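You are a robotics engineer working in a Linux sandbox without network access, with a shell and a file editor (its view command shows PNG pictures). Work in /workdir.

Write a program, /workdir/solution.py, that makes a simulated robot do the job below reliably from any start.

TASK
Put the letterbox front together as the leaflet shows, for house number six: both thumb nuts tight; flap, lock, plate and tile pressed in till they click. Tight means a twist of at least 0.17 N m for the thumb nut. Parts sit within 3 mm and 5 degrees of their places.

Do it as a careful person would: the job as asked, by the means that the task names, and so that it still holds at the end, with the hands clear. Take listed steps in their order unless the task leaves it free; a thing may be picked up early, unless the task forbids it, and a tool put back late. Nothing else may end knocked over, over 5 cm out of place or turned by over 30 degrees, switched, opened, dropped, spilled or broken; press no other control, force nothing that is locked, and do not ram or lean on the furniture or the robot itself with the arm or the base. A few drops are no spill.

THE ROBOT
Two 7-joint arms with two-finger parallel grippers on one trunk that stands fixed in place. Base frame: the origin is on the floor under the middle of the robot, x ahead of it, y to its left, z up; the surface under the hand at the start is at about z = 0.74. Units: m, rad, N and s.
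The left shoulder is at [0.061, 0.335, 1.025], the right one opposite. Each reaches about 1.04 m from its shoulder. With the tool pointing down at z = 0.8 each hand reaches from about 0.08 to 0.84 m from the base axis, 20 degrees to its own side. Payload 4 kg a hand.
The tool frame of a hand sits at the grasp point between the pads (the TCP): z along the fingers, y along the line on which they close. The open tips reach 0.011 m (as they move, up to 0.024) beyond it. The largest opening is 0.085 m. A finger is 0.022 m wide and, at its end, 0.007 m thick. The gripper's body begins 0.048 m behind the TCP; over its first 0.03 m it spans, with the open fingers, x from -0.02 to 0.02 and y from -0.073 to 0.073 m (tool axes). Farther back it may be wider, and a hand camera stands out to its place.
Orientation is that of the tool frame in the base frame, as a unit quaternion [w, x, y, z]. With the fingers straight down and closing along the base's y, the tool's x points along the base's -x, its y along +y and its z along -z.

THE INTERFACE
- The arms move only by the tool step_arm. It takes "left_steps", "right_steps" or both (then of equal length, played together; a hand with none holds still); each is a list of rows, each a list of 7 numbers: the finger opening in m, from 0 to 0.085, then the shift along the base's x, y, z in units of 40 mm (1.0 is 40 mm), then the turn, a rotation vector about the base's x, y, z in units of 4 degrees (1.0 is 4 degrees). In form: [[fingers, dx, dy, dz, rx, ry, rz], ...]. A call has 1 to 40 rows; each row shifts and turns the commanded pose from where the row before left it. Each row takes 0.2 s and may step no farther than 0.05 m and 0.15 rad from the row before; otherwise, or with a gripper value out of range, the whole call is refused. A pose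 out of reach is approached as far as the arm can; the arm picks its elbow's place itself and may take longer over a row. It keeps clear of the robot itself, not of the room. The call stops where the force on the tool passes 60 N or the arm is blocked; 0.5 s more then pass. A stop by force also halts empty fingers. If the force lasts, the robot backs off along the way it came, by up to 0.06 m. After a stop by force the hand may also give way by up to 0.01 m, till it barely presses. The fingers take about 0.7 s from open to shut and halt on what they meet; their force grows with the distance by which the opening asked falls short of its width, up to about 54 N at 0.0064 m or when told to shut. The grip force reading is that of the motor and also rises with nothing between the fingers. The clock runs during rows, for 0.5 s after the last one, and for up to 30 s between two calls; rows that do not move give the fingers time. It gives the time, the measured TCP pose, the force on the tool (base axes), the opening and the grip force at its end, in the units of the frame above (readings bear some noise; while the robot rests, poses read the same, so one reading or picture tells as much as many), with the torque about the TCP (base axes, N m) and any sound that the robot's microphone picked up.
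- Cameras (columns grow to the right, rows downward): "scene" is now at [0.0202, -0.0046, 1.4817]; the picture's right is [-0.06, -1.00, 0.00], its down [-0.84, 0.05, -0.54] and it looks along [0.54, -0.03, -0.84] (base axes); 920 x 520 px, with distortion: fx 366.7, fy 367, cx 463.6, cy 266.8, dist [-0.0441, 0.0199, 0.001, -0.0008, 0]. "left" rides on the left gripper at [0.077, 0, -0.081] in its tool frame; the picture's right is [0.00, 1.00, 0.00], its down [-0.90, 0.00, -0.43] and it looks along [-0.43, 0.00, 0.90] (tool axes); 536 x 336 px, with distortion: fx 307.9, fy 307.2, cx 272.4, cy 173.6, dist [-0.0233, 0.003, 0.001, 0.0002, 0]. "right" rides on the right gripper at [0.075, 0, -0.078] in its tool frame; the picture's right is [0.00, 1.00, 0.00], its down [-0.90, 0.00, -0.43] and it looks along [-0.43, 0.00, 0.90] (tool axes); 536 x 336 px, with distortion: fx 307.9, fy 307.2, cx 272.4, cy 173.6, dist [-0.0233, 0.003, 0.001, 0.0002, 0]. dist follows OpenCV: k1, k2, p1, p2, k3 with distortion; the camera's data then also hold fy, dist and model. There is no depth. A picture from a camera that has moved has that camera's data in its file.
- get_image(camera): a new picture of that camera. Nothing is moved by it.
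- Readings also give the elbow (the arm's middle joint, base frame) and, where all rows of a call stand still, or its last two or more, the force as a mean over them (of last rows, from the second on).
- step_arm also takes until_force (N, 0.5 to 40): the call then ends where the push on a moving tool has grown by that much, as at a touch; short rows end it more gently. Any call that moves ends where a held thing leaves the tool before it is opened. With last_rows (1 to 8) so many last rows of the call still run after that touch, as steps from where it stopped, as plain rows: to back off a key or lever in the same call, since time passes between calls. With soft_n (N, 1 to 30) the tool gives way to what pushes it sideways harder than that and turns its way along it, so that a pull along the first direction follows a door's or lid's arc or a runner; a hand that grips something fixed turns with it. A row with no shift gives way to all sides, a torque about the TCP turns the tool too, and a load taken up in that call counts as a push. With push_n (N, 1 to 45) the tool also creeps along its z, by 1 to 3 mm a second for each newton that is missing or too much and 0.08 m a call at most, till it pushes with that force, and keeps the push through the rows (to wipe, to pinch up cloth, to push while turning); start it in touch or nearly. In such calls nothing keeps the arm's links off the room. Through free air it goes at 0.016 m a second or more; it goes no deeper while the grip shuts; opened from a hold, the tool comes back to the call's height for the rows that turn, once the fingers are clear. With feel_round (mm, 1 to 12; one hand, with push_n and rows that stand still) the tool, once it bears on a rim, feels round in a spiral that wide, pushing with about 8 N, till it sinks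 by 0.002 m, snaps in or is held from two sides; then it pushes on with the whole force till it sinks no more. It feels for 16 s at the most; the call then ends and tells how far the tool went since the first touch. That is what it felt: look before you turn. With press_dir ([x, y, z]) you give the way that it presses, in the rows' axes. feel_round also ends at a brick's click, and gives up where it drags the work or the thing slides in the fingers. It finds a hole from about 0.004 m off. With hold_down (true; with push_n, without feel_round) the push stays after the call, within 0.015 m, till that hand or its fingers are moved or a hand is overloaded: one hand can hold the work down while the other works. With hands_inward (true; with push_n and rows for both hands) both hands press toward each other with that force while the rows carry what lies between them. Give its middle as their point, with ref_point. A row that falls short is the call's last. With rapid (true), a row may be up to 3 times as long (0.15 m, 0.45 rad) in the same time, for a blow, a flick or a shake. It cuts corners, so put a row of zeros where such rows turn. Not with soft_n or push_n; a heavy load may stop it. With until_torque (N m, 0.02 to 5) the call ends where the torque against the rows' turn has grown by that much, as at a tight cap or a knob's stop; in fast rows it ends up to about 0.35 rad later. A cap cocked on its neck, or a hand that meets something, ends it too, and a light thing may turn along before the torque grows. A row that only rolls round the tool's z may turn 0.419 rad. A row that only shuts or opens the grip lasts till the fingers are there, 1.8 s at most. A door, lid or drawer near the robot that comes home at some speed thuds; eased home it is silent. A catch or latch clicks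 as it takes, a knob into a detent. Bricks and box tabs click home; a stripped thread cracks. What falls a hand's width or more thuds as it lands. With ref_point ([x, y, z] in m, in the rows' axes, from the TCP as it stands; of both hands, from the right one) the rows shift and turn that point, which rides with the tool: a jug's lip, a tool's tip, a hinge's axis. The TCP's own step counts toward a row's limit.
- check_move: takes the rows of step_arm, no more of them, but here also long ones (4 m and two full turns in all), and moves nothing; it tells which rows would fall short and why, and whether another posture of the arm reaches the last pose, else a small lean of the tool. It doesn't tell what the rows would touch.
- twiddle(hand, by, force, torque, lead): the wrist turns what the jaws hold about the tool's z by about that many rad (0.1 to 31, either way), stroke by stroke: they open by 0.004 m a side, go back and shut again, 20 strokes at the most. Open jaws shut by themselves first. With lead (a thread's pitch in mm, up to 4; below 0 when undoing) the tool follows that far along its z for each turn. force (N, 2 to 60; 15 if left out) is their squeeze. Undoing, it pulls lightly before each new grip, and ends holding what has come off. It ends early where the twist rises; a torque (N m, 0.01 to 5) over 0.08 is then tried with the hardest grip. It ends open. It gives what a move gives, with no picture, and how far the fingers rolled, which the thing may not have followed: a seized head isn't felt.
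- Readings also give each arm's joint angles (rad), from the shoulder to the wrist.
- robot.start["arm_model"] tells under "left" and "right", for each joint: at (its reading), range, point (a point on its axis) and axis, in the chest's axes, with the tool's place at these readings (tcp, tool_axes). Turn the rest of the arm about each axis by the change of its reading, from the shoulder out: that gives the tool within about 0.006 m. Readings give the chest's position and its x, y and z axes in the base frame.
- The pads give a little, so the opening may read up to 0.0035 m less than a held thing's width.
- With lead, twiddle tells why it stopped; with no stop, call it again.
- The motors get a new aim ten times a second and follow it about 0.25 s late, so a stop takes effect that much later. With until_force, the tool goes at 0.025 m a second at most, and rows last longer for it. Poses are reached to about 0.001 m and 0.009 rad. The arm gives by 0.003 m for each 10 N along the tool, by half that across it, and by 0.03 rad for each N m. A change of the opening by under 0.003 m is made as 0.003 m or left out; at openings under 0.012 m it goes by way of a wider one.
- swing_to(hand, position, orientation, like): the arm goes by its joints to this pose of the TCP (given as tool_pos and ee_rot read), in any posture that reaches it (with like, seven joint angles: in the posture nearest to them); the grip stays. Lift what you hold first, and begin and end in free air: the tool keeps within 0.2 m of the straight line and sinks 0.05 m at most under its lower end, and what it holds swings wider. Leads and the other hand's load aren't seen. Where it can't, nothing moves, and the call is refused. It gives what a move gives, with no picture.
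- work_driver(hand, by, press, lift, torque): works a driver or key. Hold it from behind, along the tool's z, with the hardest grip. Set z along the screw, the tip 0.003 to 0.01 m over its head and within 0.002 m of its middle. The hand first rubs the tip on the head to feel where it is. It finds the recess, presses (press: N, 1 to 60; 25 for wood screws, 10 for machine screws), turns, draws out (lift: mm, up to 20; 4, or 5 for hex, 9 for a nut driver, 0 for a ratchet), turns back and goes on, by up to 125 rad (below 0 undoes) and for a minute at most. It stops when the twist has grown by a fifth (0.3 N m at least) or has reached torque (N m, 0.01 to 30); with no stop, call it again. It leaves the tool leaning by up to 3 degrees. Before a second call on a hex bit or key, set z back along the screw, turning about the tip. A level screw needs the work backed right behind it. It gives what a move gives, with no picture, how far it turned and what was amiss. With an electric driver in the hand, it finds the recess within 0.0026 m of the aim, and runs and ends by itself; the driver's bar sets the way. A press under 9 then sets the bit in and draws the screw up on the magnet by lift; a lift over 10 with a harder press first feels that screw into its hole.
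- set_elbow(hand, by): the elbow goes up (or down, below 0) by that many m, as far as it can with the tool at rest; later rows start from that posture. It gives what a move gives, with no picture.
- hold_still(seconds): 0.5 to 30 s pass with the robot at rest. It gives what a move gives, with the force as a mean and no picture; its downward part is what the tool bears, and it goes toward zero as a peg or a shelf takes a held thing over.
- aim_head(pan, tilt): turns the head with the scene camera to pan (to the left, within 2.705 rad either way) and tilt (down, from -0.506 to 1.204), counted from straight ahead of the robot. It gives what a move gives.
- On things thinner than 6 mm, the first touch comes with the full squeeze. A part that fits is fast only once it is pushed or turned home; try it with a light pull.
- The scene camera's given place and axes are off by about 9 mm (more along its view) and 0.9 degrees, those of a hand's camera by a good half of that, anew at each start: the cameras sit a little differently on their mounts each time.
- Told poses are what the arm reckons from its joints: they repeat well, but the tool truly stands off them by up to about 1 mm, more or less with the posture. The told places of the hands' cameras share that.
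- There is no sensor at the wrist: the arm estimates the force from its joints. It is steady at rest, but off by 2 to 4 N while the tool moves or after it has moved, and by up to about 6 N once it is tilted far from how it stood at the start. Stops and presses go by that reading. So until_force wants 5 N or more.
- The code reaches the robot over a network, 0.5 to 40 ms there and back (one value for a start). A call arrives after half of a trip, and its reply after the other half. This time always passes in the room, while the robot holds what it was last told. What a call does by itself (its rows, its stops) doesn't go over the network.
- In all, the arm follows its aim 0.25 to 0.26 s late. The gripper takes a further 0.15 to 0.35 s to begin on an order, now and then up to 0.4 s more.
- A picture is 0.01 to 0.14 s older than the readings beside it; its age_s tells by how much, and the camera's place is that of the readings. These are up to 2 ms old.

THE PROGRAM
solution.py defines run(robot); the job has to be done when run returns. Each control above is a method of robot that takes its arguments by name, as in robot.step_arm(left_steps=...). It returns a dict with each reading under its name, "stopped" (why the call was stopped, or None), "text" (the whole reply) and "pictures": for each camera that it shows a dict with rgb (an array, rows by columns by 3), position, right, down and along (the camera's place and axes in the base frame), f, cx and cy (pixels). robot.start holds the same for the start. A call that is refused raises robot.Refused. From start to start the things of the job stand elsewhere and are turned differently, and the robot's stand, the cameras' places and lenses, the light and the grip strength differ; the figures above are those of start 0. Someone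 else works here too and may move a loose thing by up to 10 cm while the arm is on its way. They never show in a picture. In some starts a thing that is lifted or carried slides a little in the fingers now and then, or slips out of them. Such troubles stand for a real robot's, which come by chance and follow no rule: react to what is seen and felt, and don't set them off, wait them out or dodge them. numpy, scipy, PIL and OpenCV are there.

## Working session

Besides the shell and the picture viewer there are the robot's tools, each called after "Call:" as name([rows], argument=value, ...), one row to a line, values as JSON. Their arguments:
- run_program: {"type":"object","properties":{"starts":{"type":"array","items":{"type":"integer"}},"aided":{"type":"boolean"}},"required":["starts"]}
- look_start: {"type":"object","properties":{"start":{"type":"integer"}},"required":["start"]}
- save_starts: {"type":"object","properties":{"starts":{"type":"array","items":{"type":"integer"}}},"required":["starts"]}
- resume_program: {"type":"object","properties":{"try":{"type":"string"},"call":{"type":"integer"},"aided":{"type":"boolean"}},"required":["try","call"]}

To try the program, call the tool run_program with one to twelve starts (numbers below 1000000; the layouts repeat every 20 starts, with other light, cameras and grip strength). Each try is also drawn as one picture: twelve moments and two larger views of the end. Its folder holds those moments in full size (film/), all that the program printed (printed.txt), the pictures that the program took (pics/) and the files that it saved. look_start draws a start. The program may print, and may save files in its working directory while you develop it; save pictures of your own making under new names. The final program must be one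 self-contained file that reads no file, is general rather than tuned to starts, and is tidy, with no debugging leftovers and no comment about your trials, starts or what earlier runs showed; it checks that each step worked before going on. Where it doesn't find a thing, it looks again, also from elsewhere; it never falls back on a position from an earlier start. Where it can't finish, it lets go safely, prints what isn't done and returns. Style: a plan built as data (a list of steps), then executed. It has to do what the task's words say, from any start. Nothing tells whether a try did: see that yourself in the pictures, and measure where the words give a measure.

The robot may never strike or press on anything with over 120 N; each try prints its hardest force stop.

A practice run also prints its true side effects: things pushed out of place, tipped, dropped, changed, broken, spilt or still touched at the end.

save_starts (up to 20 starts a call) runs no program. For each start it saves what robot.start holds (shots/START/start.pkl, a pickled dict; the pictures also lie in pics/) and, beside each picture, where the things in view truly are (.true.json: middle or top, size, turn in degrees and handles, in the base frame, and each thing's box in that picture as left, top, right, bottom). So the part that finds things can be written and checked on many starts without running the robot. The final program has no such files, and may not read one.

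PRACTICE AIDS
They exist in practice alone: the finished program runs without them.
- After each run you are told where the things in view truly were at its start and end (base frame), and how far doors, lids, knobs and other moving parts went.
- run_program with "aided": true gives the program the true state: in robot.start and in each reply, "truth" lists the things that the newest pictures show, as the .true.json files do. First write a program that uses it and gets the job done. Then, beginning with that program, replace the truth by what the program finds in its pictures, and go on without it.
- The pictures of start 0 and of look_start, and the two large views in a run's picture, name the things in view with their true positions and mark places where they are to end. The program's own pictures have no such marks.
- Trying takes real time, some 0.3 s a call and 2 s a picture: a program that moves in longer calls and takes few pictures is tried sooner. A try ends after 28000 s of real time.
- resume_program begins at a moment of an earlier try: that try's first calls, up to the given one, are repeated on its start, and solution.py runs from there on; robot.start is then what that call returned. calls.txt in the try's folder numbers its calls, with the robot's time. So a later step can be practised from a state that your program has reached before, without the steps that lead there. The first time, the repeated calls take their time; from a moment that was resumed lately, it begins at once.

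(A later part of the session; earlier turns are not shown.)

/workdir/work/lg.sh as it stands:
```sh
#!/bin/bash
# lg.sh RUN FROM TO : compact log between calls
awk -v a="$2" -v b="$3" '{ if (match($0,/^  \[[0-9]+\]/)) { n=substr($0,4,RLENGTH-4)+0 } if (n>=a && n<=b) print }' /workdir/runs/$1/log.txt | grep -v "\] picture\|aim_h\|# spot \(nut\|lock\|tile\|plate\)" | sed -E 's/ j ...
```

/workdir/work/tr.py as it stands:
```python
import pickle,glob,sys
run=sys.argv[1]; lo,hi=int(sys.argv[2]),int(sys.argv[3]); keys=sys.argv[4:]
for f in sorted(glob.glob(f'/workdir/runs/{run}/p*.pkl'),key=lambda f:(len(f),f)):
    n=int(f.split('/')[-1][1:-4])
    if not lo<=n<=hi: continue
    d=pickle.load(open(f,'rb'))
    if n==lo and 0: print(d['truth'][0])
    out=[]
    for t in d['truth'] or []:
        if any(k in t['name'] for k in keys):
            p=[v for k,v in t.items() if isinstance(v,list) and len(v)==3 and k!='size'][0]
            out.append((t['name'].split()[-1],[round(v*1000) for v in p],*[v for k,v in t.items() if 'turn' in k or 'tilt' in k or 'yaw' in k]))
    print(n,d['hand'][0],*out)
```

Call:
run_program(starts=[40,41,42,43,44,45,46,47,48,49], aided=true)

```text
start 40: the program ran to its end; ended at 1264 s after 502 calls; force stops 0; side effects: none; picture: runs/022_start40/film.png
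truly, at the start (base frame, m): letterbox frame middle [0.534, -0.02, 0.757], turned -93.0 degrees; letterbox hatch middle [0.602, 0.293, 0.753], turned -75.0 degrees; face panel middle [0.402, 0.253, 0.756], turned -117.0 degrees; slot flap middle [0.345, -0.045, 0.75], turned -82.0 degrees; thumb nut middle [0.429, -0.189, 0.75], turned -31.0 degrees; thumb nut middle [0.421, -0.267, 0.75], turned -100.0 degrees; lock barrel middle [0.316, -0.252, 0.751], turned -99.0 degrees; mail plate middle [0.722, -0.261, 0.747], turned -40.0 degrees; number tile middle [0.504, -0.238, 0.747], turned -43.0 degrees; panel rest middle [0.402, 0.253, 0.746], turned -117.0 degrees; letterbox leaflet middle [0.804, 0.112, 0.873], turned -93.0 degrees; boxwood sprig middle [0.521, 0.5, 0.815], turned -90.0 degrees; boxwood sprig middle [0.601, 0.5, 0.815], turned -90.0 degrees
truly, at the end (base frame, m): letterbox frame middle [0.53, -0.02, 0.757], turned -97.0 degrees; letterbox hatch middle [0.509, -0.018, 0.779], turned -96.0 degrees; face panel middle [0.497, -0.017, 0.78], turned -96.0 degrees; slot flap middle [0.588, -0.027, 0.777], turned -97.0 degrees; thumb nut middle [0.487, -0.102, 0.794], turned -17.0 degrees; thumb nut middle [0.506, 0.069, 0.794], turned -57.0 degrees; lock barrel middle [0.489, -0.018, 0.781], turned 83.0 degrees; mail plate middle [0.509, 0.023, 0.788], turned -96.0 degrees; number tile middle [0.492, -0.062, 0.788], turned -96.0 degrees; boxwood sprig middle [0.521, 0.5, 0.815], turned -90.0 degrees; boxwood sprig middle [0.521, 0.58, 0.815], turned -90.0 degrees; pot lid middle [0.395, 0.54, 0.762], turned -90.0 degrees; boxwood sprig middle [0.601, 0.5, 0.815], turned -90.0 degrees; brass pot middle [0.395, 0.69, 0.771], turned -90.0 degrees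; boxwood sprig middle [0.601, 0.58, 0.815], turned -90.0 degrees; sprig block middle [0.56, 0.54, 0.76], turned -90.0 degrees
[41] FAILED flap the left hand did not get there: the held thing left the tool (hook) 
[92] FAILED hatch the left hand did not get there: the held thing left the tool (hook) 
[200] FAILED left nut the right hand did not get there: the held thing left the tool (hook) 
[316] FAILED lock the right hand did not get there: the held thing left the tool (hook) 
[361] FAILED lock the right hand did not get clear: stopped in row 3 (right hand): the held thin

start 41: the program ran to its end; ended at 1294 s after 519 calls; force stops 0; side effects: none; picture: runs/022_start41/film.png
truly, at the start (base frame, m): letterbox frame middle [0.496, -0.036, 0.757], turned 69.0 degrees; letterbox hatch middle [0.639, 0.276, 0.753], turned -76.0 degrees; face panel middle [0.441, 0.237, 0.756], turned -80.0 degrees; slot flap middle [0.704, -0.193, 0.75], turned 95.0 degrees; thumb nut middle [0.409, -0.225, 0.75], turned -65.0 degrees; thumb nut middle [0.514, -0.267, 0.75], turned -126.0 degrees; lock barrel middle [0.637, -0.223, 0.751], turned 151.0 degrees; mail plate middle [0.572, -0.341, 0.747], turned -176.0 degrees; number tile middle [0.594, -0.284, 0.747], turned -39.0 degrees; panel rest middle [0.441, 0.237, 0.746], turned -80.0 degrees; boxwood sprig middle [0.571, 0.45, 0.815], turned -90.0 degrees; boxwood sprig middle [0.651, 0.45, 0.815], turned -90.0 degrees; letterbox leaflet middle [0.873, -0.06, 0.873], turned -94.0 degrees
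truly, at the end (base frame, m): letterbox frame middle [0.497, -0.036, 0.757], turned 70.0 degrees; letterbox hatch middle [0.518, -0.043, 0.779], turned 70.0 degrees; face panel middle [0.53, -0.047, 0.78], turned 70.0 degrees; slot flap middle [0.442, -0.016, 0.777], turned 70.0 degrees; thumb nut middle [0.559, 0.033, 0.794], turned -77.0 degrees; thumb nut middle [0.499, -0.128, 0.794], turned -140.0 degrees; lock barrel middle [0.537, -0.047, 0.782], turned -110.0 degrees; mail plate middle [0.508, -0.083, 0.788], turned 70.0 degrees; number tile middle [0.546, -0.004, 0.788], turned 70.0 degrees; pot lid middle [0.445, 0.49, 0.762], turned -90.0 degrees; boxwood sprig middle [0.571, 0.45, 0.815], turned -90.0 degrees; boxwood sprig middle [0.571, 0.53, 0.815], turned -90.0 degrees; brass pot middle [0.445, 0.64, 0.771], turned -90.0 degrees; boxwood sprig middle [0.651, 0.45, 0.815], turned -90.0 degrees; boxwood sprig middle [0.651, 0.53, 0.815], turned -90.0 degrees; panel rest middle [0.441, 0.238, 0.746], turned -80.0 degrees
[41] FAILED flap the right hand did not get there: the held thing left the tool (hook) 
[126] FAILED hatch the left hand did not get there: the held thing left the tool (hook) 
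[208] FAILED panel the left hand did not get there: the held thing left the tool (hook) 
[286] FAILED left nut the right hand did not get there: the held thing left the tool (hook)

start 42: the program ran to its end; ended at 1339 s after 529 calls; force stops 0; side effects: none; picture: runs/022_start42/film.png
truly, at the start (base frame, m): letterbox frame middle [0.441, -0.026, 0.757], turned -91.0 degrees; letterbox hatch middle [0.551, 0.27, 0.753], turned -94.0 degrees; face panel middle [0.404, 0.232, 0.756], turned -91.0 degrees; slot flap middle [0.27, -0.03, 0.75], turned -95.0 degrees; thumb nut middle [0.287, -0.189, 0.75], turned 85.0 degrees; thumb nut middle [0.287, -0.303, 0.75], turned -60.0 degrees; lock barrel middle [0.414, -0.239, 0.751], turned -44.0 degrees; mail plate middle [0.606, -0.304, 0.747], turned 25.0 degrees; number tile middle [0.573, -0.207, 0.747], turned -154.0 degrees; panel rest middle [0.404, 0.232, 0.746], turned -91.0 degrees; boxwood sprig middle [0.471, 0.45, 0.815], turned -90.0 degrees; boxwood sprig middle [0.551, 0.45, 0.815], turned -90.0 degrees; letterbox leaflet middle [0.784, 0.032, 0.873], turned -95.0 degrees
truly, at the end (base frame, m): letterbox frame middle [0.439, -0.024, 0.757], turned -91.0 degrees; letterbox hatch middle [0.417, -0.024, 0.779], turned -90.0 degrees; face panel middle [0.405, -0.023, 0.78], turned -91.0 degrees; slot flap middle [0.497, -0.025, 0.777], turned -91.0 degrees; thumb nut middle [0.406, 0.063, 0.794], turned -89.0 degrees; thumb nut middle [0.405, -0.109, 0.794], turned 48.0 degrees; lock barrel middle [0.397, -0.026, 0.782], turned 90.0 degrees; mail plate middle [0.413, 0.018, 0.788], turned -91.0 degrees; number tile middle [0.404, -0.069, 0.788], turned -91.0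 degrees; boxwood sprig middle [0.471, 0.45, 0.815], turned -90.0 degrees; boxwood sprig middle [0.471, 0.53, 0.815], turned -90.0 degrees; pot lid middle [0.345, 0.49, 0.762], turned -90.0 degrees; boxwood sprig middle [0.551, 0.45, 0.815], turned -90.0 degrees; boxwood sprig middle [0.551, 0.53, 0.815], turned -90.0 degrees; brass pot middle [0.345, 0.64, 0.771], turned -90.0 degrees; sprig block middle [0.51, 0.49, 0.76], turned -90.0 degrees
[39] FAILED flap the left hand did not get there: the held thing left the tool (hook) 
[154] FAILED hatch the left hand did not get there: the held thing left the tool (hook) 
[255] FAILED left nut the nut is not where it was 
[282] FAILED left nut the left hand did not get there: the held thing left the tool (hook) 
[494] FAILED tile the right hand did not get there: the held thing left the tool (hook)

start 43: the program ran to its end; ended at 1519 s after 700 calls; force stops 0; side effects: none; picture: runs/022_start43/film.png
truly, at the start (base frame, m): letterbox frame middle [0.54, 0.029, 0.757], turned 180.0 degrees; letterbox hatch middle [0.577, 0.343, 0.753], turned 62.0 degrees; face panel middle [0.372, 0.244, 0.756], turned -90.0 degrees; slot flap middle [0.344, -0.048, 0.75], turned -83.0 degrees; thumb nut middle [0.434, -0.175, 0.75], turned 110.0 degrees; thumb nut middle [0.457, -0.246, 0.75], turned -56.0 degrees; lock barrel middle [0.601, -0.17, 0.751], turned -160.0 degrees; mail plate middle [0.544, -0.179, 0.747], turned -126.0 degrees; number tile middle [0.339, -0.231, 0.747], turned 102.0 degrees; panel rest middle [0.372, 0.244, 0.746], turned -90.0 degrees; letterbox leaflet middle [0.816, 0.04, 0.873], turned -89.0 degrees
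truly, at the end (base frame, m): letterbox frame middle [0.58, 0.119, 0.757], turned 178.0 degrees; letterbox hatch middle [0.58, 0.141, 0.779], turned 178.0 degrees; face panel middle [0.58, 0.152, 0.78], turned 178.0 degrees; slot flap middle [0.578, 0.061, 0.777], turned -2.0 degrees; thumb nut middle [0.667, 0.15, 0.794], turned 160.0 degrees; thumb nut middle [0.57, 0.296, 0.753], turned -146.0 degrees; lock barrel middle [0.601, -0.17, 0.751], turned -160.0 degrees; mail plate middle [0.544, -0.179, 0.747], turned -126.0 degrees; number tile middle [0.339, -0.231, 0.747], turned 102.0 degrees; boxwood sprig middle [0.521, 0.5, 0.815], turned -90.0 degrees; boxwood sprig middle [0.521, 0.58, 0.815], turned -90.0 degrees; pot lid middle [0.395, 0.54, 0.762], turned -90.0 degrees; boxwood sprig middle [0.601, 0.5, 0.815], turned -90.0 degrees; brass pot middle [0.395, 0.69, 0.771], turned -90.0 degrees; boxwood sprig middle [0.601, 0.58, 0.815], turned -90.0 degrees; panel rest middle [0.372, 0.244, 0.746], turned -90.0 degrees
[60] FAILED flap the left hand did not get there: stopped in row 4 (left hand): the held thing 
[84] FAILED flap the left hand did not get there: stopped in row 10 (left hand): the held thing
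[150] FAILED hatch the left hand did not get there: the held thing left the tool (hook) 
[224] FAILED panel the left hand did not get clear: stopped in row 3 (left hand): the held thing
[283] FAILED left nut the left hand did not get there: the held thing left the tool (hook) 
[307] FAILED left nut the fingers did not close on the nut 
[310] FAILED left nut the right hand did not get there: out of reach 
[493] FAILED right nut the right hand did not get there: the held thing left the tool (hook) 
[516] FAILED right nut the fingers met something over the nut 
[555] FAILED right nut the left hand did not get clear: stopped in row 3 (left hand): the held t
[584] FAILED right nut the fingers met something over the nut 
[624] FAILED right nut the right hand did not get clear: stopped in row 3 (right hand): the held
[649] FAILED right nut the fingers did not close on the nut 
[695] FAILED right nut the left hand did not get there: stopped in row 7 (left hand): the held t
Not done: right nut, lock, plate, tile (the left hand did not get there: stopped in row 7 (left hand): the held thing left the tool; the commanded pose is now the measured one).

start 44: the program ran to its end; ended at 1319 s after 536 calls; force stops 0; side effects: none; picture: runs/022_start44/film.png
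truly, at the start (base frame, m): letterbox frame middle [0.477, 0.067, 0.757], turned -90.0 degrees; letterbox hatch middle [0.671, 0.408, 0.753], turned 14.0 degrees; face panel middle [0.395, 0.349, 0.756], turned -93.0 degrees; slot flap middle [0.326, 0.007, 0.75], turned -89.0 degrees; thumb nut middle [0.408, -0.111, 0.75], turned -101.0 degrees; thumb nut middle [0.536, -0.165, 0.75], turned -6.0 degrees; lock barrel middle [0.359, -0.242, 0.751], turned -135.0 degrees; mail plate middle [0.635, -0.026, 0.747], turned -147.0 degrees; number tile middle [0.538, -0.103, 0.747], turned -15.0 degrees; panel rest middle [0.395, 0.349, 0.746], turned -93.0 degrees; boxwood sprig middle [0.521, 0.55, 0.815], turned -90.0 degrees; boxwood sprig middle [0.601, 0.55, 0.815], turned -90.0 degrees; letterbox leaflet middle [0.814, 0.096, 0.873], turned -93.0 degrees; boxwood sprig middle [0.521, 0.63, 0.815], turned -90.0 degrees; sprig block middle [0.56, 0.59, 0.76], turned -90.0 degrees; boxwood sprig middle [0.601, 0.63, 0.815], turned -90.0 degrees
truly, at the end (base frame, m): letterbox frame middle [0.475, 0.064, 0.757], turned -89.0 degrees; letterbox hatch middle [0.454, 0.063, 0.779], turned -89.0 degrees; face panel middle [0.443, 0.062, 0.78], turned -89.0 degrees; slot flap middle [0.533, 0.065, 0.777], turned -89.0 degrees; thumb nut middle [0.44, 0.149, 0.794], turned -153.0 degrees; thumb nut middle [0.444, -0.023, 0.794], turned -9.0 degrees; lock barrel middle [0.434, 0.06, 0.781], turned -91.0 degrees; mail plate middle [0.45, 0.104, 0.788], turned -89.0 degrees; number tile middle [0.443, 0.016, 0.788], turned -89.0 degrees; boxwood sprig middle [0.521, 0.55, 0.815], turned -90.0 degrees; pot lid middle [0.395, 0.59, 0.762], turned -90.0 degrees;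 boxwood sprig middle [0.521, 0.63, 0.815], turned -90.0 degrees; panel rest middle [0.395, 0.349, 0.746], turned -93.0 degrees; boxwood sprig middle [0.601, 0.55, 0.815], turned -90.0 degrees; boxwood sprig middle [0.601, 0.63, 0.815], turned -90.0 degrees; brass pot middle [0.395, 0.74, 0.771], turned -90.0 degrees
[110] FAILED panel the left hand did not get there: the held thing left the tool (hook) 
[146] FAILED left nut the right hand did not get there: the held thing left the tool (hook) 
[171] FAILED left nut the fingers did not close on the nut 
[195] FAILED left nut the fingers did not close on the nut 
[258] FAILED right nut the nut is not where it was 
[289] FAILED right nut the right hand did not get there: the held thing left the tool (hook) 
[339] FAILED lock the left hand did not get there: the held thing left the tool (hook) 
[449] FAILED plate the right hand did not get there: the held thing left the tool (hook)

start 45: the program ran to its end; ended at 1155 s after 446 calls; force stops 0; side effects: none; picture: runs/022_start45/film.png
truly, at the start (base frame, m): letterbox frame middle [0.442, 0.085, 0.757], turned -89.0 degrees; letterbox hatch middle [0.505, 0.366, 0.753], turned -93.0 degrees; face panel middle [0.336, 0.366, 0.756], turned -70.0 degrees; slot flap middle [0.27, 0.061, 0.75], turned -93.0 degrees; thumb nut middle [0.455, -0.103, 0.75], turned -31.0 degrees; thumb nut middle [0.416, -0.203, 0.75], turned -102.0 degrees; lock barrel middle [0.503, -0.163, 0.751], turned 20.0 degrees; mail plate middle [0.552, -0.153, 0.747], turned 73.0 degrees; number tile middle [0.615, -0.183, 0.747], turned -168.0 degrees; letterbox leaflet middle [0.699, 0.151, 0.873], turned -95.0 degrees; panel rest middle [0.336, 0.366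, 0.746], turned -70.0 degrees; boxwood sprig middle [0.472, 0.549, 0.815], turned -90.0 degrees; boxwood sprig middle [0.552, 0.55, 0.815], turned -90.0 degrees
truly, at the end (base frame, m): letterbox frame middle [0.436, 0.082, 0.757], turned -91.0 degrees; letterbox hatch middle [0.413, 0.082, 0.779], turned -91.0 degrees; face panel middle [0.401, 0.082, 0.78], turned -91.0 degrees; slot flap middle [0.493, 0.081, 0.777], turned -91.0 degrees; thumb nut middle [0.399, -0.004, 0.794], turned -25.0 degrees; thumb nut middle [0.403, 0.168, 0.794], turned -92.0 degrees; lock barrel middle [0.393, 0.08, 0.782], turned -90.0 degrees; mail plate middle [0.41, 0.122, 0.788], turned -91.0 degrees; number tile middle [0.4, 0.036, 0.788], turned -91.0 degrees; boxwood sprig middle [0.472, 0.549, 0.815], turned -90.0 degrees; boxwood sprig middle [0.472, 0.629, 0.815], turned -90.0 degrees; pot lid middle [0.345, 0.59, 0.762], turned -90.0 degrees; boxwood sprig middle [0.552, 0.55, 0.815], turned -90.0 degrees; panel rest middle [0.337, 0.366, 0.746], turned -70.0 degrees; boxwood sprig middle [0.552, 0.629, 0.815], turned -90.0 degrees; sprig block middle [0.51, 0.59, 0.76], turned -90.0 degrees
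[42] FAILED flap the left hand did not get there: the held thing left the tool (hook) 
[177] FAILED panel the left hand did not get there: the held thing left the tool (hook) 
[247] FAILED right nut the right hand did not get there: the held thing left the tool (hook) 
[298] FAILED lock the left hand did not get there: the held thing left the tool (hook)

start 46: the program ran to its end; ended at 1577 s after 633 calls; force stops 0; side effects: none; picture: runs/022_start46/film.png
truly, at the start (base frame, m): letterbox frame middle [0.661, -0.031, 0.757], turned 145.0 degrees; letterbox hatch middle [0.905, 0.142, 0.753], turned -118.0 degrees; face panel middle [0.741, 0.263, 0.756], turned -122.0 degrees; slot flap middle [0.501, 0.092, 0.75], turned 41.0 degrees; thumb nut middle [0.435, -0.044, 0.75], turned -165.0 degrees; thumb nut middle [0.382, -0.129, 0.75], turned -154.0 degrees; lock barrel middle [0.52, -0.131, 0.751], turned -134.0 degrees; mail plate middle [0.54, -0.257, 0.747], turned -32.0 degrees; number tile middle [0.657, -0.297, 0.747], turned 37.0 degrees
truly, at the end (base frame, m): letterbox frame middle [0.628, -0.051, 0.757], turned 146.0 degrees; letterbox hatch middle [0.641, -0.033, 0.779], turned 146.0 degrees; face panel middle [0.647, -0.023, 0.78], turned 145.0 degrees; slot flap middle [0.595, -0.099, 0.777], turned -34.0 degrees; thumb nut middle [0.718, -0.071, 0.794], turned 176.0 degrees; thumb nut middle [0.576, 0.026, 0.794], turned 178.0 degrees; lock barrel middle [0.649, -0.014, 0.781], turned 145.0 degrees; mail plate middle [0.676, -0.053, 0.788], turned 145.0 degrees; number tile middle [0.609, 0.004, 0.788], turned 145.0 degrees
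[40] FAILED flap the left hand did not get there: the held thing left the tool (hook) 
[185] FAILED hatch the left hand did not get there: the held thing left the tool (hook) 
[265] FAILED panel the left hand did not get there: the held thing left the tool (hook) 
[505] FAILED plate the right hand did not get there: the held thing left the tool (hook) 
[569] FAILED tile the right hand did not get there: the held thing left the tool (hook)

start 47: the program ran to its end; ended at 1127 s after 445 calls; force stops 0; side effects: none; picture: runs/022_start47/film.png
truly, at the start (base frame, m): letterbox frame middle [0.408, -0.046, 0.757], turned -91.0 degrees; letterbox hatch middle [0.525, 0.207, 0.753], turned 87.0 degrees; face panel middle [0.307, 0.212, 0.756], turned -103.0 degrees; slot flap middle [0.275, -0.065, 0.75], turned 94.0 degrees; thumb nut middle [0.218, -0.147, 0.75], turned -85.0 degrees; thumb nut middle [0.235, -0.22, 0.75], turned -81.0 degrees; lock barrel middle [0.465, -0.33, 0.751], turned 130.0 degrees; mail plate middle [0.601, -0.256, 0.747], turned 161.0 degrees; number tile middle [0.427, -0.262, 0.747], turned 5.0 degrees; letterbox leaflet middle [0.727, 0.06, 0.873], turned -92.0 degrees; panel rest middle [0.307, 0.212, 0.746], turned -103.0 degrees; boxwood sprig middle [0.421, 0.45, 0.815], turned -90.0 degrees; boxwood sprig middle [0.501, 0.45, 0.815], turned -90.0 degrees
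truly, at the end (base frame, m): letterbox frame middle [0.395, -0.049, 0.757], turned -92.0 degrees; letterbox hatch middle [0.372, -0.047, 0.779], turned -92.0 degrees; face panel middle [0.36, -0.046, 0.78], turned -93.0 degrees; slot flap middle [0.453, -0.051, 0.777], turned 88.0 degrees; thumb nut middle [0.364, 0.039, 0.794], turned -74.0 degrees; thumb nut middle [0.357, -0.133, 0.794], turned -60.0 degrees; lock barrel middle [0.352, -0.049, 0.782], turned 87.0 degrees; mail plate middle [0.37, -0.006, 0.788], turned -93.0 degrees; number tile middle [0.358, -0.092, 0.788], turned -92.0 degrees; boxwood sprig middle [0.421, 0.45, 0.815], turned -90.0 degrees; boxwood sprig middle [0.421, 0.53, 0.815], turned -90.0 degrees; boxwood sprig middle [0.501, 0.45, 0.815], turned -90.0 degrees; boxwood sprig middle [0.501, 0.53, 0.815], turned -90.0 degrees; pot lid middle [0.295, 0.49, 0.762], turned -90.0 degrees; brass pot middle [0.295, 0.64, 0.771], turned -90.0 degrees; sprig block middle [0.46, 0.49, 0.76], turned -90.0 degrees
[79] FAILED hatch the left hand did not get there: the held thing left the tool (hook) 
[232] FAILED right nut the left hand did not get there: the held thing left the tool (hook) 
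[339] FAILED plate the right hand did not get there: the held thing left the tool (hook)

start 48: the program ran to its end; ended at 1343 s after 573 calls; force stops 0; side effects: none; picture: runs/022_start48/film.png
truly, at the start (base frame, m): letterbox frame middle [0.493, -0.052, 0.757], turned -179.0 degrees; letterbox hatch middle [0.539, 0.249, 0.753], turned -91.0 degrees; face panel middle [0.341, 0.166, 0.756], turned -67.0 degrees; slot flap middle [0.285, -0.146, 0.75], turned -81.0 degrees; thumb nut middle [0.471, -0.338, 0.75], turned 4.0 degrees; thumb nut middle [0.262, -0.293, 0.75], turned -89.0 degrees; lock barrel middle [0.552, -0.245, 0.751], turned -159.0 degrees; mail plate middle [0.494, -0.228, 0.747], turned 88.0 degrees; number tile middle [0.372, -0.251, 0.747], turned -64.0 degrees; panel rest middle [0.341, 0.166, 0.746], turned -67.0 degrees; boxwood sprig middle [0.471, 0.4, 0.815], turned -90.0 degrees
truly, at the end (base frame, m): letterbox frame middle [0.493, -0.053, 0.757], turned -179.0 degrees; letterbox hatch middle [0.494, -0.031, 0.779], turned -179.0 degrees; face panel middle [0.493, -0.019, 0.78], turned -180.0 degrees; slot flap middle [0.494, -0.111, 0.777], turned 1.0 degrees; thumb nut middle [0.407, -0.02, 0.794], turned 69.0 degrees; thumb nut middle [0.579, -0.018, 0.794], turned -31.0 degrees; lock barrel middle [0.49, -0.011, 0.782], turned 1.0 degrees; mail plate middle [0.534, -0.026, 0.788], turned -180.0 degrees; number tile middle [0.447, -0.019, 0.788], turned -179.0 degrees; boxwood sprig middle [0.471, 0.48, 0.815], turned -90.0 degrees; boxwood sprig middle [0.471, 0.4, 0.815], turned -90.0 degrees; pot lid middle [0.345, 0.44, 0.762], turned -90.0 degrees; brass pot middle [0.345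, 0.59, 0.771], turned -90.0 degrees; boxwood sprig middle [0.551, 0.48, 0.815], turned -90.0 degrees; boxwood sprig middle [0.551, 0.4, 0.815], turned -90.0 degrees; round planter middle [0.505, 0.59, 0.789], turned -90.0 degrees
[77] FAILED hatch the left hand did not get there: the held thing left the tool (hook) 
[187] FAILED left nut the left hand did not get there: the held thing left the tool (hook) 
[268] FAILED right nut the right hand did not get there: the held thing left the tool (hook) 
The plate is fast, but it does not look right.

start 49: the program ran to its end; ended at 1415 s after 626 calls; force stops 1, the hardest at 80 N; side effects: none; picture: runs/022_start49/film.png
truly, at the start (base frame, m): letterbox frame middle [0.407, 0.086, 0.757], turned 91.0 degrees; letterbox hatch middle [0.523, 0.396, 0.753], turned -88.0 degrees; face panel middle [0.405, 0.34, 0.756], turned -94.0 degrees; slot flap middle [0.236, -0.081, 0.75], turned -87.0 degrees; thumb nut middle [0.365, -0.083, 0.75], turned -72.0 degrees; thumb nut middle [0.308, -0.158, 0.75], turned -85.0 degrees; lock barrel middle [0.339, -0.248, 0.751], turned 56.0 degrees; mail plate middle [0.394, -0.153, 0.747], turned 102.0 degrees; number tile middle [0.521, -0.178, 0.747], turned 67.0 degrees; panel rest middle [0.405, 0.34, 0.746], turned -94.0 degrees; letterbox leaflet middle [0.732, -0.011, 0.873], turned -93.0 degrees; boxwood sprig middle [0.501, 0.55, 0.815], turned -90.0 degrees; boxwood sprig middle [0.421, 0.55, 0.815], turned -90.0 degrees
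truly, at the end (base frame, m): letterbox frame middle [0.392, 0.074, 0.757], turned 56.0 degrees; letterbox hatch middle [0.411, 0.064, 0.783], turned 56.0 degrees; face panel middle [0.422, 0.058, 0.784], turned 56.0 degrees; slot flap middle [0.344, 0.107, 0.777], turned -124.0 degrees; thumb nut middle [0.351, -0.098, 0.75], turned -15.0 degrees; thumb nut middle [0.373, -0.014, 0.795], turned -104.0 degrees; lock barrel middle [0.339, -0.248, 0.751], turned 56.0 degrees; mail plate middle [0.394, -0.153, 0.747], turned 102.0 degrees; number tile middle [0.521, -0.178, 0.747], turned 67.0 degrees; boxwood sprig middle [0.421, 0.55, 0.815], turned -90.0 degrees; boxwood sprig middle [0.421, 0.63, 0.815], turned -90.0 degrees; boxwood sprig middle [0.501, 0.55, 0.815], turned -90.0 degrees; pot lid middle [0.295, 0.59, 0.762], turned -90.0 degrees; boxwood sprig middle [0.501, 0.63, 0.815], turned -90.0 degrees; sprig block middle [0.46, 0.59, 0.76], turned -90.0 degrees; panel rest middle [0.404, 0.341, 0.746], turned -94.0 degrees
[37] FAILED flap the fingers did not close on the flap 
[110] FAILED hatch the frame is not where it was 
[124] FAILED hatch the hatch does not lie in its place 
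[196] FAILED panel the left hand did not get there: the held thing left the tool (hook) 
[284] FAILED left nut the right hand did not get there: the held thing left the tool (hook) 
[310] FAILED left nut the left hand did not get clear: stopped in row 3 (left hand): the held th
[419] FAILED right nut the right hand did not get there: the held thing left the tool (hook) 
[453] FAILED right nut the frame is not where it was 
[487] FAILED right nut the frame is not where it was 
[518] FAILED right nut the frame is not where it was 
[552] FAILED right nut the frame is not where it was 
[583] FAILED right nut the frame is not where it was 
[616] FAILED right nut the frame is not where it was 
Not done: right nut, lock, plate, tile (the frame is not where it was).
```

```bash
cd /workdir && bash work/lg.sh 022_start49 28 175 150 | grep -v "^# \(spot\|chose\)" | head -150
```

```text
[29] 92.2 l  [235.5 -124.4 890.2 0.1 0.1 95.2] F [3.1, -1.2, 2.5] w 85.3 
# sight flap [235.5 -89.3 740.0 -0.0 -0.0 93.4] 0.76 24
# direct 6.38 False 0
[32] 95.3 l  [235.8 -89.4 800.2 0.0 0.2 93.1] F [-0.1, -2.0, 0.4] w 26.5 
# sight flap [235.4 -89.6 740.1 -0.0 -0.0 93.8] 0.41 8
[34] 96.3 l  [235.2 -89.5 794.3 0.0 0.2 94.0] F [1.5, -1.4, 0.0] w 26.5 
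[35] 98.7 l UF [234.7 -89.5 772.4 0.0 0.2 94.0] F [1.8, -0.6, 2.6] w 26.5 
[36] 99.6 l  [235.5 -89.6 772.4 0.1 -0.4 93.5] F [1.0, -3.1, 1.2] w 26.5 
[37] 100.7 l  [235.5 -89.6 772.4 -0.0 -0.3 93.5] F [1.0, -3.0, 1.4] w 0.0 
# FAILED flap the fingers did not close on the flap 
[38] 101.8 l  [235.5 -89.6 772.4 -0.0 -0.3 93.5] F [0.8, -3.0, 1.4] w 9.9 
[39] 103.0 l  [235.2 -89.1 832.9 -0.2 -0.3 93.5] F [1.9, 0.7, 0.5] w 9.9 
[40] 109.1 l  [300.0 479.0 1078.4 0.2 0.2 -89.7] F [2.4, -0.9, -1.0] w 9.9 
[41] 110.9 swing l  [299.8 479.7 1079.6 0.2 0.1 -89.7] F [2.0, -0.1, 0.3] w 9.9 
[45] 119.8 l  [437.6 102.6 929.9 -0.1 0.0 -150.3] F [-0.7, -1.0, 2.7] w 85.3 
# frame [406.5 84.9 740.0 -0.0 0.0 91.6] 0.99
[48] 127.1 l  [270.5 -88.8 950.0 0.0 0.1 -179.9] F [0.3, -0.5, 1.1] w 85.3 
# recognise flap 0 [271.3 -163.2 740.1 0.0 0.0 93.7] False 0.86 [235.4 -89.6 740.1 -0.0 -0.0 93.8] 2
[51] 137.4 l  [274.0 -197.9 890.8 -0.0 -0.3 93.6] F [2.9, -1.9, 2.8] w 85.3 
# recognise flap 0 [270.5 -163.6 740.0 -0.0 -0.0 93.1] False 0.77 [271.3 -163.2 740.1 0.0 0.0 93.7] 1
# direct 11.18 False 1
[54] 144.3 l  [270.1 -163.8 800.0 -0.1 0.2 93.1] F [1.1, -0.8, 1.7] w 25.5 
# sight flap [270.4 -163.8 740.1 0.0 -0.0 93.3] 0.85 8
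[56] 145.4 l  [270.7 -163.6 795.0 -0.1 -0.2 93.1] F [2.5, 1.2, 1.0] w 25.5 
[57] 147.7 l UF [270.5 -163.8 773.0 0.0 0.2 93.2] F [1.6, 1.2, 2.6] w 25.5 
[58] 149.2 l  [270.5 -163.6 772.2 -0.1 0.2 93.2] F [1.6, 0.2, 0.6] w 11.9 
# gripped flap [270.4 -163.8 740.2 0.0 -0.0 93.6] 0.90 offset [-0.4 -0.3 0.0 0.1 -0.3 0.5]
[60] 150.4 l  [270.6 -163.5 802.8 0.0 0.2 93.2] F [1.3, -0.9, -0.9] w 11.9 
[61] 154.2 l  [349.2 18.7 856.5 -0.1 0.1 91.5] F [0.0, -0.2, -0.4] w 11.9 
# held flap [-0.2 0.0 0.2 -0.0 -0.1 0.0] 0.90
# base frame [406.3 86.1 739.9 0.0 -0.0 91.8] 0.99
[63] 156.9 l  [348.6 83.8 815.2 0.0 0.3 91.5] F [1.9, -0.9, 0.7] w 11.9 
# held flap [0.2 -0.1 0.3 0.0 0.1 0.0] 0.95
[65] 157.9 l  [348.8 83.8 812.4 0.0 0.3 91.5] F [1.0, -1.1, -0.2] w 11.9 
[66] 158.8 l  [348.7 85.1 812.8 0.0 0.3 91.5] F [0.3, -0.9, -0.3] w 11.9 
[67] 159.7 l  [348.5 84.0 812.2 0.0 0.3 91.5] F [1.3, 0.0, 0.1] w 11.9 
[68] 161.5 l UF [348.8 83.8 799.7 -0.1 0.2 91.3] F [1.8, -1.2, 0.0] w 11.9 ["stopped in row 6 (left hand): touch
# landed 1.69 [-0.7 -0.3 1.7 0.0 -0.0 -0.1]
# base frame [406.9 86.1 740.0 0.0 0.0 91.9] 0.97
[70] 162.5 l  [348.9 83.7 799.6 -0.1 0.2 91.3] F [2.5, -0.4, 8.0] w 11.9 
[71] 163.5 l  [348.9 83.7 799.6 -0.3 0.3 91.3] F [3.8, 0.6, 13.4] w 11.9 
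[72] 164.4 l  [349.0 83.5 799.5 -0.3 0.2 91.3] F [2.4, 4.4, 21.1] w 11.9 
[73] 165.3 l  [349.2 83.5 799.4 -0.4 0.2 91.3] F [1.6, -0.4, 28.4] w 11.9 
[74] 166.2 l  [349.3 83.5 799.3 -0.4 0.2 91.1] F [-1.1, 2.6, 35.3] w 11.9 
[75] 167.2 l  [349.2 83.8 798.4 -0.4 0.2 91.1] F [-1.7, 5.0, 40.0] w 11.9 ['heard: snap']
# pushed 0.00 [-1.7 5.0 40.0] -1.30 1
[76] 168.1 l  [349.3 83.9 798.4 -0.2 0.2 91.1] F [2.8, -2.0, 2.7] w 11.9 
[77] 169.5 l  [348.4 84.1 798.4 -0.2 0.2 91.1] F [0.8, -2.1, 2.5] w 20.1 
[78] 170.8 l  [348.4 84.1 843.5 -0.4 0.2 91.2] F [1.0, -1.3, 0.7] w 20.1 
[80] 173.1 l  [349.3 49.7 916.2 0.3 -0.0 91.8] F [1.7, -0.7, 1.0] w 85.3 
# base frame [406.7 85.9 739.7 -0.0 0.0 91.7] 1.00
# confirm flap [0.5 0.9 0.0 -0.0 -0.0 -0.0] 0.56 2.18 1.05 None
# STEP hatch
[82] 179.6 l  [301.3 479.2 1078.7 -0.0 -0.2 -90.0] F [2.2, -1.1, 1.3] w 85.3 
[83] 184.3 swing l  [299.6 479.8 1080.0 -0.2 0.0 -89.8] F [1.5, -0.7, 0.2] w 85.3 
[87] 188.8 l  [526.4 431.8 889.7 0.2 -0.1 -90.0] F [2.4, -3.9, 0.9] w 85.3 
# sight hatch [523.0 394.4 740.1 -0.0 -0.0 -87.7] 1.38 24
# direct 6.11 False 0
[90] 192.1 l  [565.1 396.2 801.9 -0.1 0.1 -88.1] F [0.5, -1.4, 2.4] w 26.5 
# sight hatch [522.8 394.4 740.5 -0.0 -0.0 -87.6] 0.95 8
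[92] 193.1 l  [564.9 396.5 796.3 -0.1 0.1 -87.7] F [1.9, -1.9, 2.8] w 26.5 
[93] 195.5 l UF [565.4 396.3 774.0 -0.1 0.1 -87.2] F [0.4, -1.4, 3.1] w 26.5 
[94] 196.4 l  [564.6 396.2 774.3 0.0 0.2 -87.2] F [1.9, -2.0, 1.8] w 26.5 
[95] 197.7 l  [564.7 396.7 774.4 -0.0 -0.2 -87.7] F [1.2, -1.5, 0.4] w 13.3 
# gripped hatch [522.1 393.9 740.6 -0.0 -0.0 -87.4] 1.00 offset [0.8 0.0 0.1 0.0 0.2 0.3]
[97] 198.9 l  [564.4 397.1 804.2 0.2 -0.2 -87.6] F [0.2, -3.4, -3.5] w 12.9 
[98] 205.8 l  [387.6 19.6 859.0 -0.0 -0.3 91.5] F [0.5, -1.1, -3.8] w 12.9 
# held hatch [0.1 -0.1 -0.2 -0.0 -0.0 0.0] 0.84
# base frame [406.1 86.1 739.9 -0.0 -0.0 91.8] 1.00
[100] 208.8 l  [385.6 84.2 816.6 0.1 -0.1 91.5] F [-1.4, -1.5, -3.0] w 12.9 
# held hatch [0.2 -0.0 -0.3 0.0 0.0 0.1] 0.89
[102] 209.8 l  [385.4 84.5 814.3 0.1 -0.1 91.5] F [1.2, -1.5, -3.3] w 12.9 
[103] 211.2 l UF [385.1 84.8 808.3 0.1 -0.1 91.5] F [2.1, -2.7, 0.0] w 12.9 ["stopped in row 4 (left hand): touch
# landed 8.45 [0.2 0.4 8.4 0.1 0.1 0.1]
# base frame [407.1 86.1 740.1 -0.0 0.0 91.6] 1.00
[105] 220.5 l {'push_n': 12, 'feel_round': 3, 'press_dir': [0, 0, -1]} [387.4 84.7 800.1 -0.3 0.0 91.1] F [1.4, -0.4, -0.7] w 12.9 ['the left tool wen
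# felt 0.55 [-0.2 -1.2 0.6 -0.3 0.1 -0.1]
[106] 221.4 l  [387.9 82.8 807.5 -0.5 0.2 90.7] F [1.7, -1.7, 5.6] w 22.8 ['stopped in row 1 (left hand): the force on the tool passed its limit at 80
[107] 222.7 l  [387.4 84.3 852.0 -0.2 0.3 90.9] F [0.6, 0.8, 1.2] w 20.7 
[109] 225.7 l  [430.1 51.8 915.5 -0.2 -0.1 91.9] F [-0.1, -1.7, -1.3] w 85.3 
# base frame [402.4 90.3 739.9 0.0 0.0 92.0] 0.20
# FAILED hatch the frame is not where it was 
[111] 226.6 l  [430.1 51.9 915.6 -0.2 -0.1 91.9] F [-0.1, -1.7, -1.3] w 85.3 
[112] 232.8 l  [298.7 479.6 1078.9 0.1 -0.2 -90.4] F [2.0, -2.5, 0.6] w 85.3 
[113] 234.6 swing l  [300.1 479.5 1080.2 0.1 -0.2 -89.8] F [0.0, -0.3, 1.2] w 85.3 
[117] 242.7 l  [419.1 84.7 929.0 -0.1 0.5 -155.0] F [-0.4, -1.7, 0.9] w 85.3 
# frame [389.3 73.3 740.1 -0.0 0.0 55.9] 0.80
[120] 247.4 l  [427.3 90.1 916.9 -0.1 -0.2 -124.2] F [0.8, -1.6, 1.4] w 85.3 
# base frame [389.4 73.3 740.3 -0.0 0.0 55.9] 0.82
# confirm hatch [0.5 0.1 0.3 -0.0 0.0 -0.2] 0.46 1.52 0.42 -0.31
[123] 250.1 l  [413.7 95.7 940.5 0.2 -0.3 -99.2] F [2.4, 0.1, -2.2] w 85.3 
# base frame [389.3 73.3 740.2 -0.0 0.0 55.9] 0.82
# confirm hatch [0.5 0.4 0.2 -0.0 0.0 -0.2] 0.50 1.37 0.45 -0.30
# FAILED hatch the hatch does not lie in its place 
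[125] 250.9 l  [413.7 95.7 940.4 0.2 -0.3 -99.2] F [2.5, 0.0, -2.1] w 85.3 
[126] 255.1 l  [300.7 480.9 1079.8 0.2 0.0 -90.2] F [1.2, -4.1, 2.2] w 85.3 
[127] 256.1 swing l  [300.5 479.7 1079.8 0.1 0.1 -90.2] F [2.2, -3.1, -0.2] w 85.3 
[131] 264.1 l  [421.1 88.5 930.1 -0.3 -0.2 -154.7] F [1.5, -0.1, 0.8] w 85.3 
# frame [389.3 73.5 740.1 -0.0 0.0 55.9] 0.78
[134] 268.0 l  [437.7 79.4 950.5 0.1 0.2 -150.2] F [2.0, -0.7, 0.9] w 85.3 
# recognise hatch 0 [428.4 82.9 774.5 -0.2 -0.3 89.9] True 1.19 [407.5 61.0 766.0 0.0 0.0 55.9] 2
[137] 292.6 l  [427.8 47.2 924.8 0.0 0.2 90.2] F [1.7, 0.6, 3.0] w 85.3 
# recognise hatch 0 [428.5 83.1 774.4 -0.6 0.1 89.8] True 1.26 [428.4 82.9 774.5 -0.2 -0.3 89.9] 1
# direct 6.02 True 0
[140] 310.1 l  [385.5 83.0 835.7 -0.4 -0.2 89.7] F [1.1, -2.2, -0.4] w 26.9 
# sight hatch [428.9 84.3 774.8 -0.1 -0.0 89.8] 0.92 8
[142] 311.1 l  [386.8 84.1 830.3 -0.4 -0.2 89.7] F [0.6, -0.5, 2.0] w 26.9 
[143] 313.4 l UF [386.8 84.2 808.5 0.2 0.3 89.7] F [1.3, -3.0, 2.5] w 26.9 
[144] 314.8 l  [386.8 84.2 808.6 0.1 0.4 90.2] F [0.7, -2.8, 3.9] w 13.3 
[145] 315.9 l  [387.1 83.9 839.2 0.3 0.3 90.2] F [1.2, -1.7, -2.7] w 13.3 
[146] 320.8 l  [519.8 349.1 803.5 -0.4 -0.2 104.8] F [1.2, -2.8, -1.2] w 12.9 
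[147] 323.9 l UF [520.2 348.2 774.7 0.0 0.3 105.0] F [0.4, -0.8, -3.8] w 12.9 ["stopped in row 13 (left hand): touch
[148] 325.0 l  [520.4 348.2 774.9 0.0 0.3 105.0] F [0.4, -0.6, -1.1] w 21.1 
[149] 326.3 l  [520.6 348.4 819.7 0.1 0.4 105.0] F [2.2, -1.1, -1.0] w 21.1 
[151] 328.8 l  [560.4 323.8 949.6 -0.1 0.1 90.2] F [0.6, -0.9, 1.9] w 85.3 
# recognise hatch 0 [560.0 358.7 739.9 0.0 0.0 105.4] False 1.47 [560.9 359.1 740.9 -0.1 -0.1 104.6] 2
[154] 342.5 l  [569.7 325.6 889.3 0.1 0.1 104.9] F [-0.4, -0.9, 1.4] w 85.3 
# recognise hatch 0 [559.8 358.8 739.9 -0.0 -0.0 105.4] False 1.46 [560.0 358.7 739.9 0.0 0.0 105.4] 1
# direct 5.33 False 0
[157] 351.4 l  [519.0 347.6 802.5 -0.0 -0.2 105.3] F [1.9, -1.1, 1.2] w 26.5 
# sight hatch [560.1 359.7 740.3 -0.0 0.0 105.4] 1.00 8
[159] 352.4 l  [519.7 348.0 795.8 0.1 -0.1 105.8] F [2.1, -1.2, 0.2] w 26.5 
[160] 354.7 l UF [519.7 349.0 774.1 0.1 -0.1 105.3] F [2.5, -2.1, 0.0] w 26.5 
[161] 355.6 l  [519.9 349.1 774.3 0.1 -0.1 105.4] F [2.3, -2.2, -0.1] w 26.5 
[162] 356.6 l  [519.8 348.5 774.2 -0.4 -0.0 105.3] F [1.2, 0.1, -1.3] w 26.5 
[163] 357.9 l  [519.6 348.6 774.4 -0.3 0.0 105.3] F [1.1, -0.6, -0.2] w 12.9 
# gripped hatch [559.6 359.9 740.7 -0.0 0.0 105.8] 0.99 offset [-0.3 0.1 -0.1 0.3 -0.1 0.5]
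[165] 359.1 l  [519.9 348.8 803.9 -0.1 0.1 105.3] F [2.0, -1.2, -3.9] w 12.9 
[166] 364.6 l  [335.8 30.5 858.6 -0.6 0.2 55.4] F [0.7, -0.7, -4.4] w 12.9 
# held hatch [-0.0 -0.1 0.0 -0.0 0.1 0.0] 0.82
# base frame [389.5 74.2 739.9 -0.0 -0.0 56.0] 1.00
[168] 367.6 l  [373.4 86.0 816.1 -0.5 0.1 55.4] F [0.3, -3.0, -2.1] w 12.9 
# held hatch [0.3 -0.1 -0.2 0.0 0.1 0.0] 0.86
[170] 368.6 l  [373.5 84.9 814.9 -0.2 0.1 55.4] F [-0.8, -3.0, -3.6] w 12.9 
[171] 369.5 l  [373.4 85.2 813.7 -0.2 0.1 55.4] F [-0.3, -2.5, -2.8] w 12.9 
[172] 371.0 l UF [373.2 84.6 807.2 -0.1 -0.1 55.4] F [1.6, 0.1, -2.5] w 12.9 ["stopped in row 5 (left hand): touch
# landed 7.39 [-0.5 -0.1 7.4 0.1 -0.1 -0.0]
# base frame [390.0 73.9 740.3 -0.0 0.0 56.0] 1.00
[174] 378.4 l {'push_n': 12, 'feel_round': 3, 'press_dir': [0, 0, -1]} [374.6 86.2 800.1 -0.3 -0.3 55.4] F [0.5, -2.2, -1.4] w 12.9 ['the left tool we
# felt 0.40 [1.8 0.2 0.4 -0.0 -0.4 -0.1]
[175] 379.6 l  [374.7 86.1 800.1 -0.3 -0.3 55.4] F [1.0, -2.7, 1.5] w 21.1 
```

```bash
cd /workdir && python3 work/tr.py 022_start49 170 460 hatch "face panel" | awk 'NR%2==0' | cut -c1-130 | awk '{k=$0; sub(/^[0-9]+ [a-z] /,"",k); if (k!=p) print; p=k}'; bash work/lg.sh 022_start49 196 460 150 | grep  "^# " | grep -v "^# \(spot\|chose\|direct\|sight\|held\|gripped\)" | cut -c1-130
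```

```text
179 l ('hatch', [409, 63, 779], 55.0, 0) ('panel', [405, 340, 756], -94.0, 0)
194 l ('hatch', [409, 63, 779], 55.0, 0) ('panel', [404, 340, 756], -94.0, 0)
206 l ('hatch', [409, 63, 779], 55.0, 0) ('panel', [345, 222, 770], 177.0, 15)
231 l ('hatch', [409, 63, 779], 55.0, 0) ('panel', [280, 319, 744], -90.0, 0)
249 r ('hatch', [409, 63, 779], 55.0, 0) ('panel', [455, 107, 825], 56.0, 0)
256 r ('hatch', [409, 63, 779], 55.0, 0) ('panel', [419, 54, 796], 56.0, 0)
267 s ('hatch', [409, 62, 779], 55.0, 0) ('panel', [419, 56, 780], 56.0, 0)
294 l ('hatch', [409, 61, 779], 55.0, 0) ('panel', [419, 55, 780], 56.0, 0)
318 s ('hatch', [410, 61, 779], 56.0, 0) ('panel', [420, 55, 780], 56.0, 0)
398 l ('hatch', [410, 62, 779], 56.0, 0) ('panel', [420, 56, 780], 56.0, 0)
431 s ('hatch', [411, 64, 783], 56.0, 2) ('panel', [422, 58, 784], 56.0, 2)
# HOOK drop panel 21 32 [391.4 164.1 813.8 -0.8 -0.6 157.8]
# FAILED panel the left hand did not get there: the held thing left the tool (hook) 
# frame [389.7 73.8 740.3 0.0 0.0 55.9] 0.84
# recognise panel 0 [345.9 221.6 767.8 8.0 13.6 176.3] True 1.24 [293.7 229.8 752.0 0.0 0.0 5.0] 2
# recognise panel 0 [345.8 220.4 766.5 8.0 13.1 176.0] True 1.26 [345.9 221.6 767.8 8.0 13.6 176.3] 1
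# recognise panel 0 [280.1 318.1 740.1 0.0 -0.0 -89.3] False 1.30 [279.6 319.6 740.9 0.6 0.2 -89.8] 2
# recognise panel 0 [280.3 318.4 740.0 0.0 -0.0 -89.2] False 1.15 [280.1 318.1 740.1 0.0 -0.0 -89.3] 1
# SLID -3.02
# base frame [389.8 73.8 740.3 -0.0 -0.0 55.9] 0.95
# landed 17.57 [0.9 0.1 17.6 0.2 -0.1 0.1]
# base frame [389.6 74.0 740.3 -0.0 -0.0 55.6] 1.00
# before wiggle 9.82 [1.2 0.1 9.8 0.3 3.3 0.4]
# felt 0.61 [2.3 0.2 0.6 0.2 2.9 0.2]
# base frame [389.5 74.6 740.1 -0.0 -0.0 55.5] 0.93
# confirm panel [0.7 -0.2 0.1 0.0 0.0 0.4] 0.95 0.85 0.52 0.89
# STEP left nut
# base panel [418.3 56.5 775.3 0.0 0.0 56.0] 0.76
# HOOK drop left nut 4 7 [370.9 -14.9 800.8 -0.2 0.2 26.2]
# FAILED left nut the right hand did not get there: the held thing left the tool (hook) 
# frame [389.8 73.8 740.2 -0.0 0.0 55.9] 0.93
# recognise nut 1 [363.2 -10.0 786.8 -0.3 27.6 -155.2] True 0.76 [370.9 -14.9 800.8 -0.2 0.2 26.2] 2
# recognise nut 1 [363.2 -9.9 786.7 -0.6 27.6 -155.7] True 0.84 [363.2 -10.0 786.8 -0.3 27.6 -155.2] 1
# FAILED left nut the left hand did not get clear: stopped in row 3 (left hand): the held thing left the tool; the commanded pose 
# frame [390.7 73.4 740.2 -0.0 0.0 56.4] 0.92
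# recognise nut 1 [411.0 551.3 740.0 0.0 0.0 -70.0] False 0.57 [414.7 553.4 740.0 0.0 0.0 -0.0] 2
# recognise nut 1 [410.8 570.5 740.0 0.0 0.0 80.0] False 0.62 [411.0 551.3 740.0 0.0 0.0 -70.0] 1
# recognise nut 0 [410.1 546.7 740.0 0.0 0.0 -0.0] False 0.40 [410.8 570.5 740.0 0.0 0.0 80.0] 1
# recognise nut 2 [390.1 25.4 785.2 -2.3 1.4 0.0] True 1.04 [359.5 -10.9 814.4 -0.0 26.9 -154.7] 2
# recognise nut 2 [390.9 25.9 785.3 -2.8 1.3 0.1] True 1.00 [390.1 25.4 785.2 -2.3 1.4 0.0] 1
# recognise nut 1 [475.7 -79.4 740.0 0.0 0.0 -120.0] False 0.99 [475.2 -87.2 752.3 -46.6 81.0 60.5] 2
# recognise nut 1 [476.0 -80.3 740.0 0.0 0.0 -120.0] False 1.01 [475.7 -79.4 740.0 0.0 0.0 -120.0] 1
# recognise nut 0 [479.0 -79.3 740.0 0.0 0.0 -0.0] False 0.97 [471.3 -87.7 750.2 0.0 -90.1 -135.5] 2
# recognise nut 0 [479.7 -79.3 740.0 0.0 0.0 -0.0] False 0.97 [479.0 -79.3 740.0 0.0 0.0 -0.0] 1
# base panel [419.0 55.5 775.4 0.0 -0.0 57.0] 0.77
# base panel [418.7 56.0 775.1 0.0 0.0 57.1] 0.70
# landed 6.91 [-0.2 0.4 6.9 -0.1 0.0 -60.1]
# base panel [419.1 57.1 775.1 0.0 -0.0 56.8] 0.62
# twiddled ['fingers rolled: 16.581'] 29.80
# twiddled ['fingers rolled: 15.533'] 26.80
# twiddled ['fingers rolled: 5.62', 'stopped: the twist at the wrist rose to the torque asked for'] 26.10
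# base panel [419.7 56.3 775.1 -0.0 -0.0 56.8] 0.89
# confirm left nut [-1.0 0.0 -0.0 -0.0 0.0 0.0] 0.65 1.01 0.01 None
# STEP right nut
# base panel [419.1 54.9 775.0 -0.0 -0.0 56.0] 0.79
# HOOK drop right nut 6 7 [467.3 126.8 801.4 0.0 -0.3 26.2]
# FAILED right nut the right hand did not get there: the held thing left the tool (hook) 
# frame [390.8 73.3 740.2 -0.0 0.0 56.4] 0.95
# recognise nut 0 [349.0 -96.2 740.0 0.0 0.0 -0.0] False 0.98 [351.8 -97.7 740.0 0.0 0.0 -0.0] 2
# recognise nut 0 [349.0 -95.5 740.0 0.0 0.0 -0.0] False 0.99 [349.0 -96.2 740.0 0.0 0.0 -0.0] 1
# base panel [420.3 56.5 775.0 0.0 0.0 55.9] 0.38
# FAILED right nut the frame is not where it was 
```

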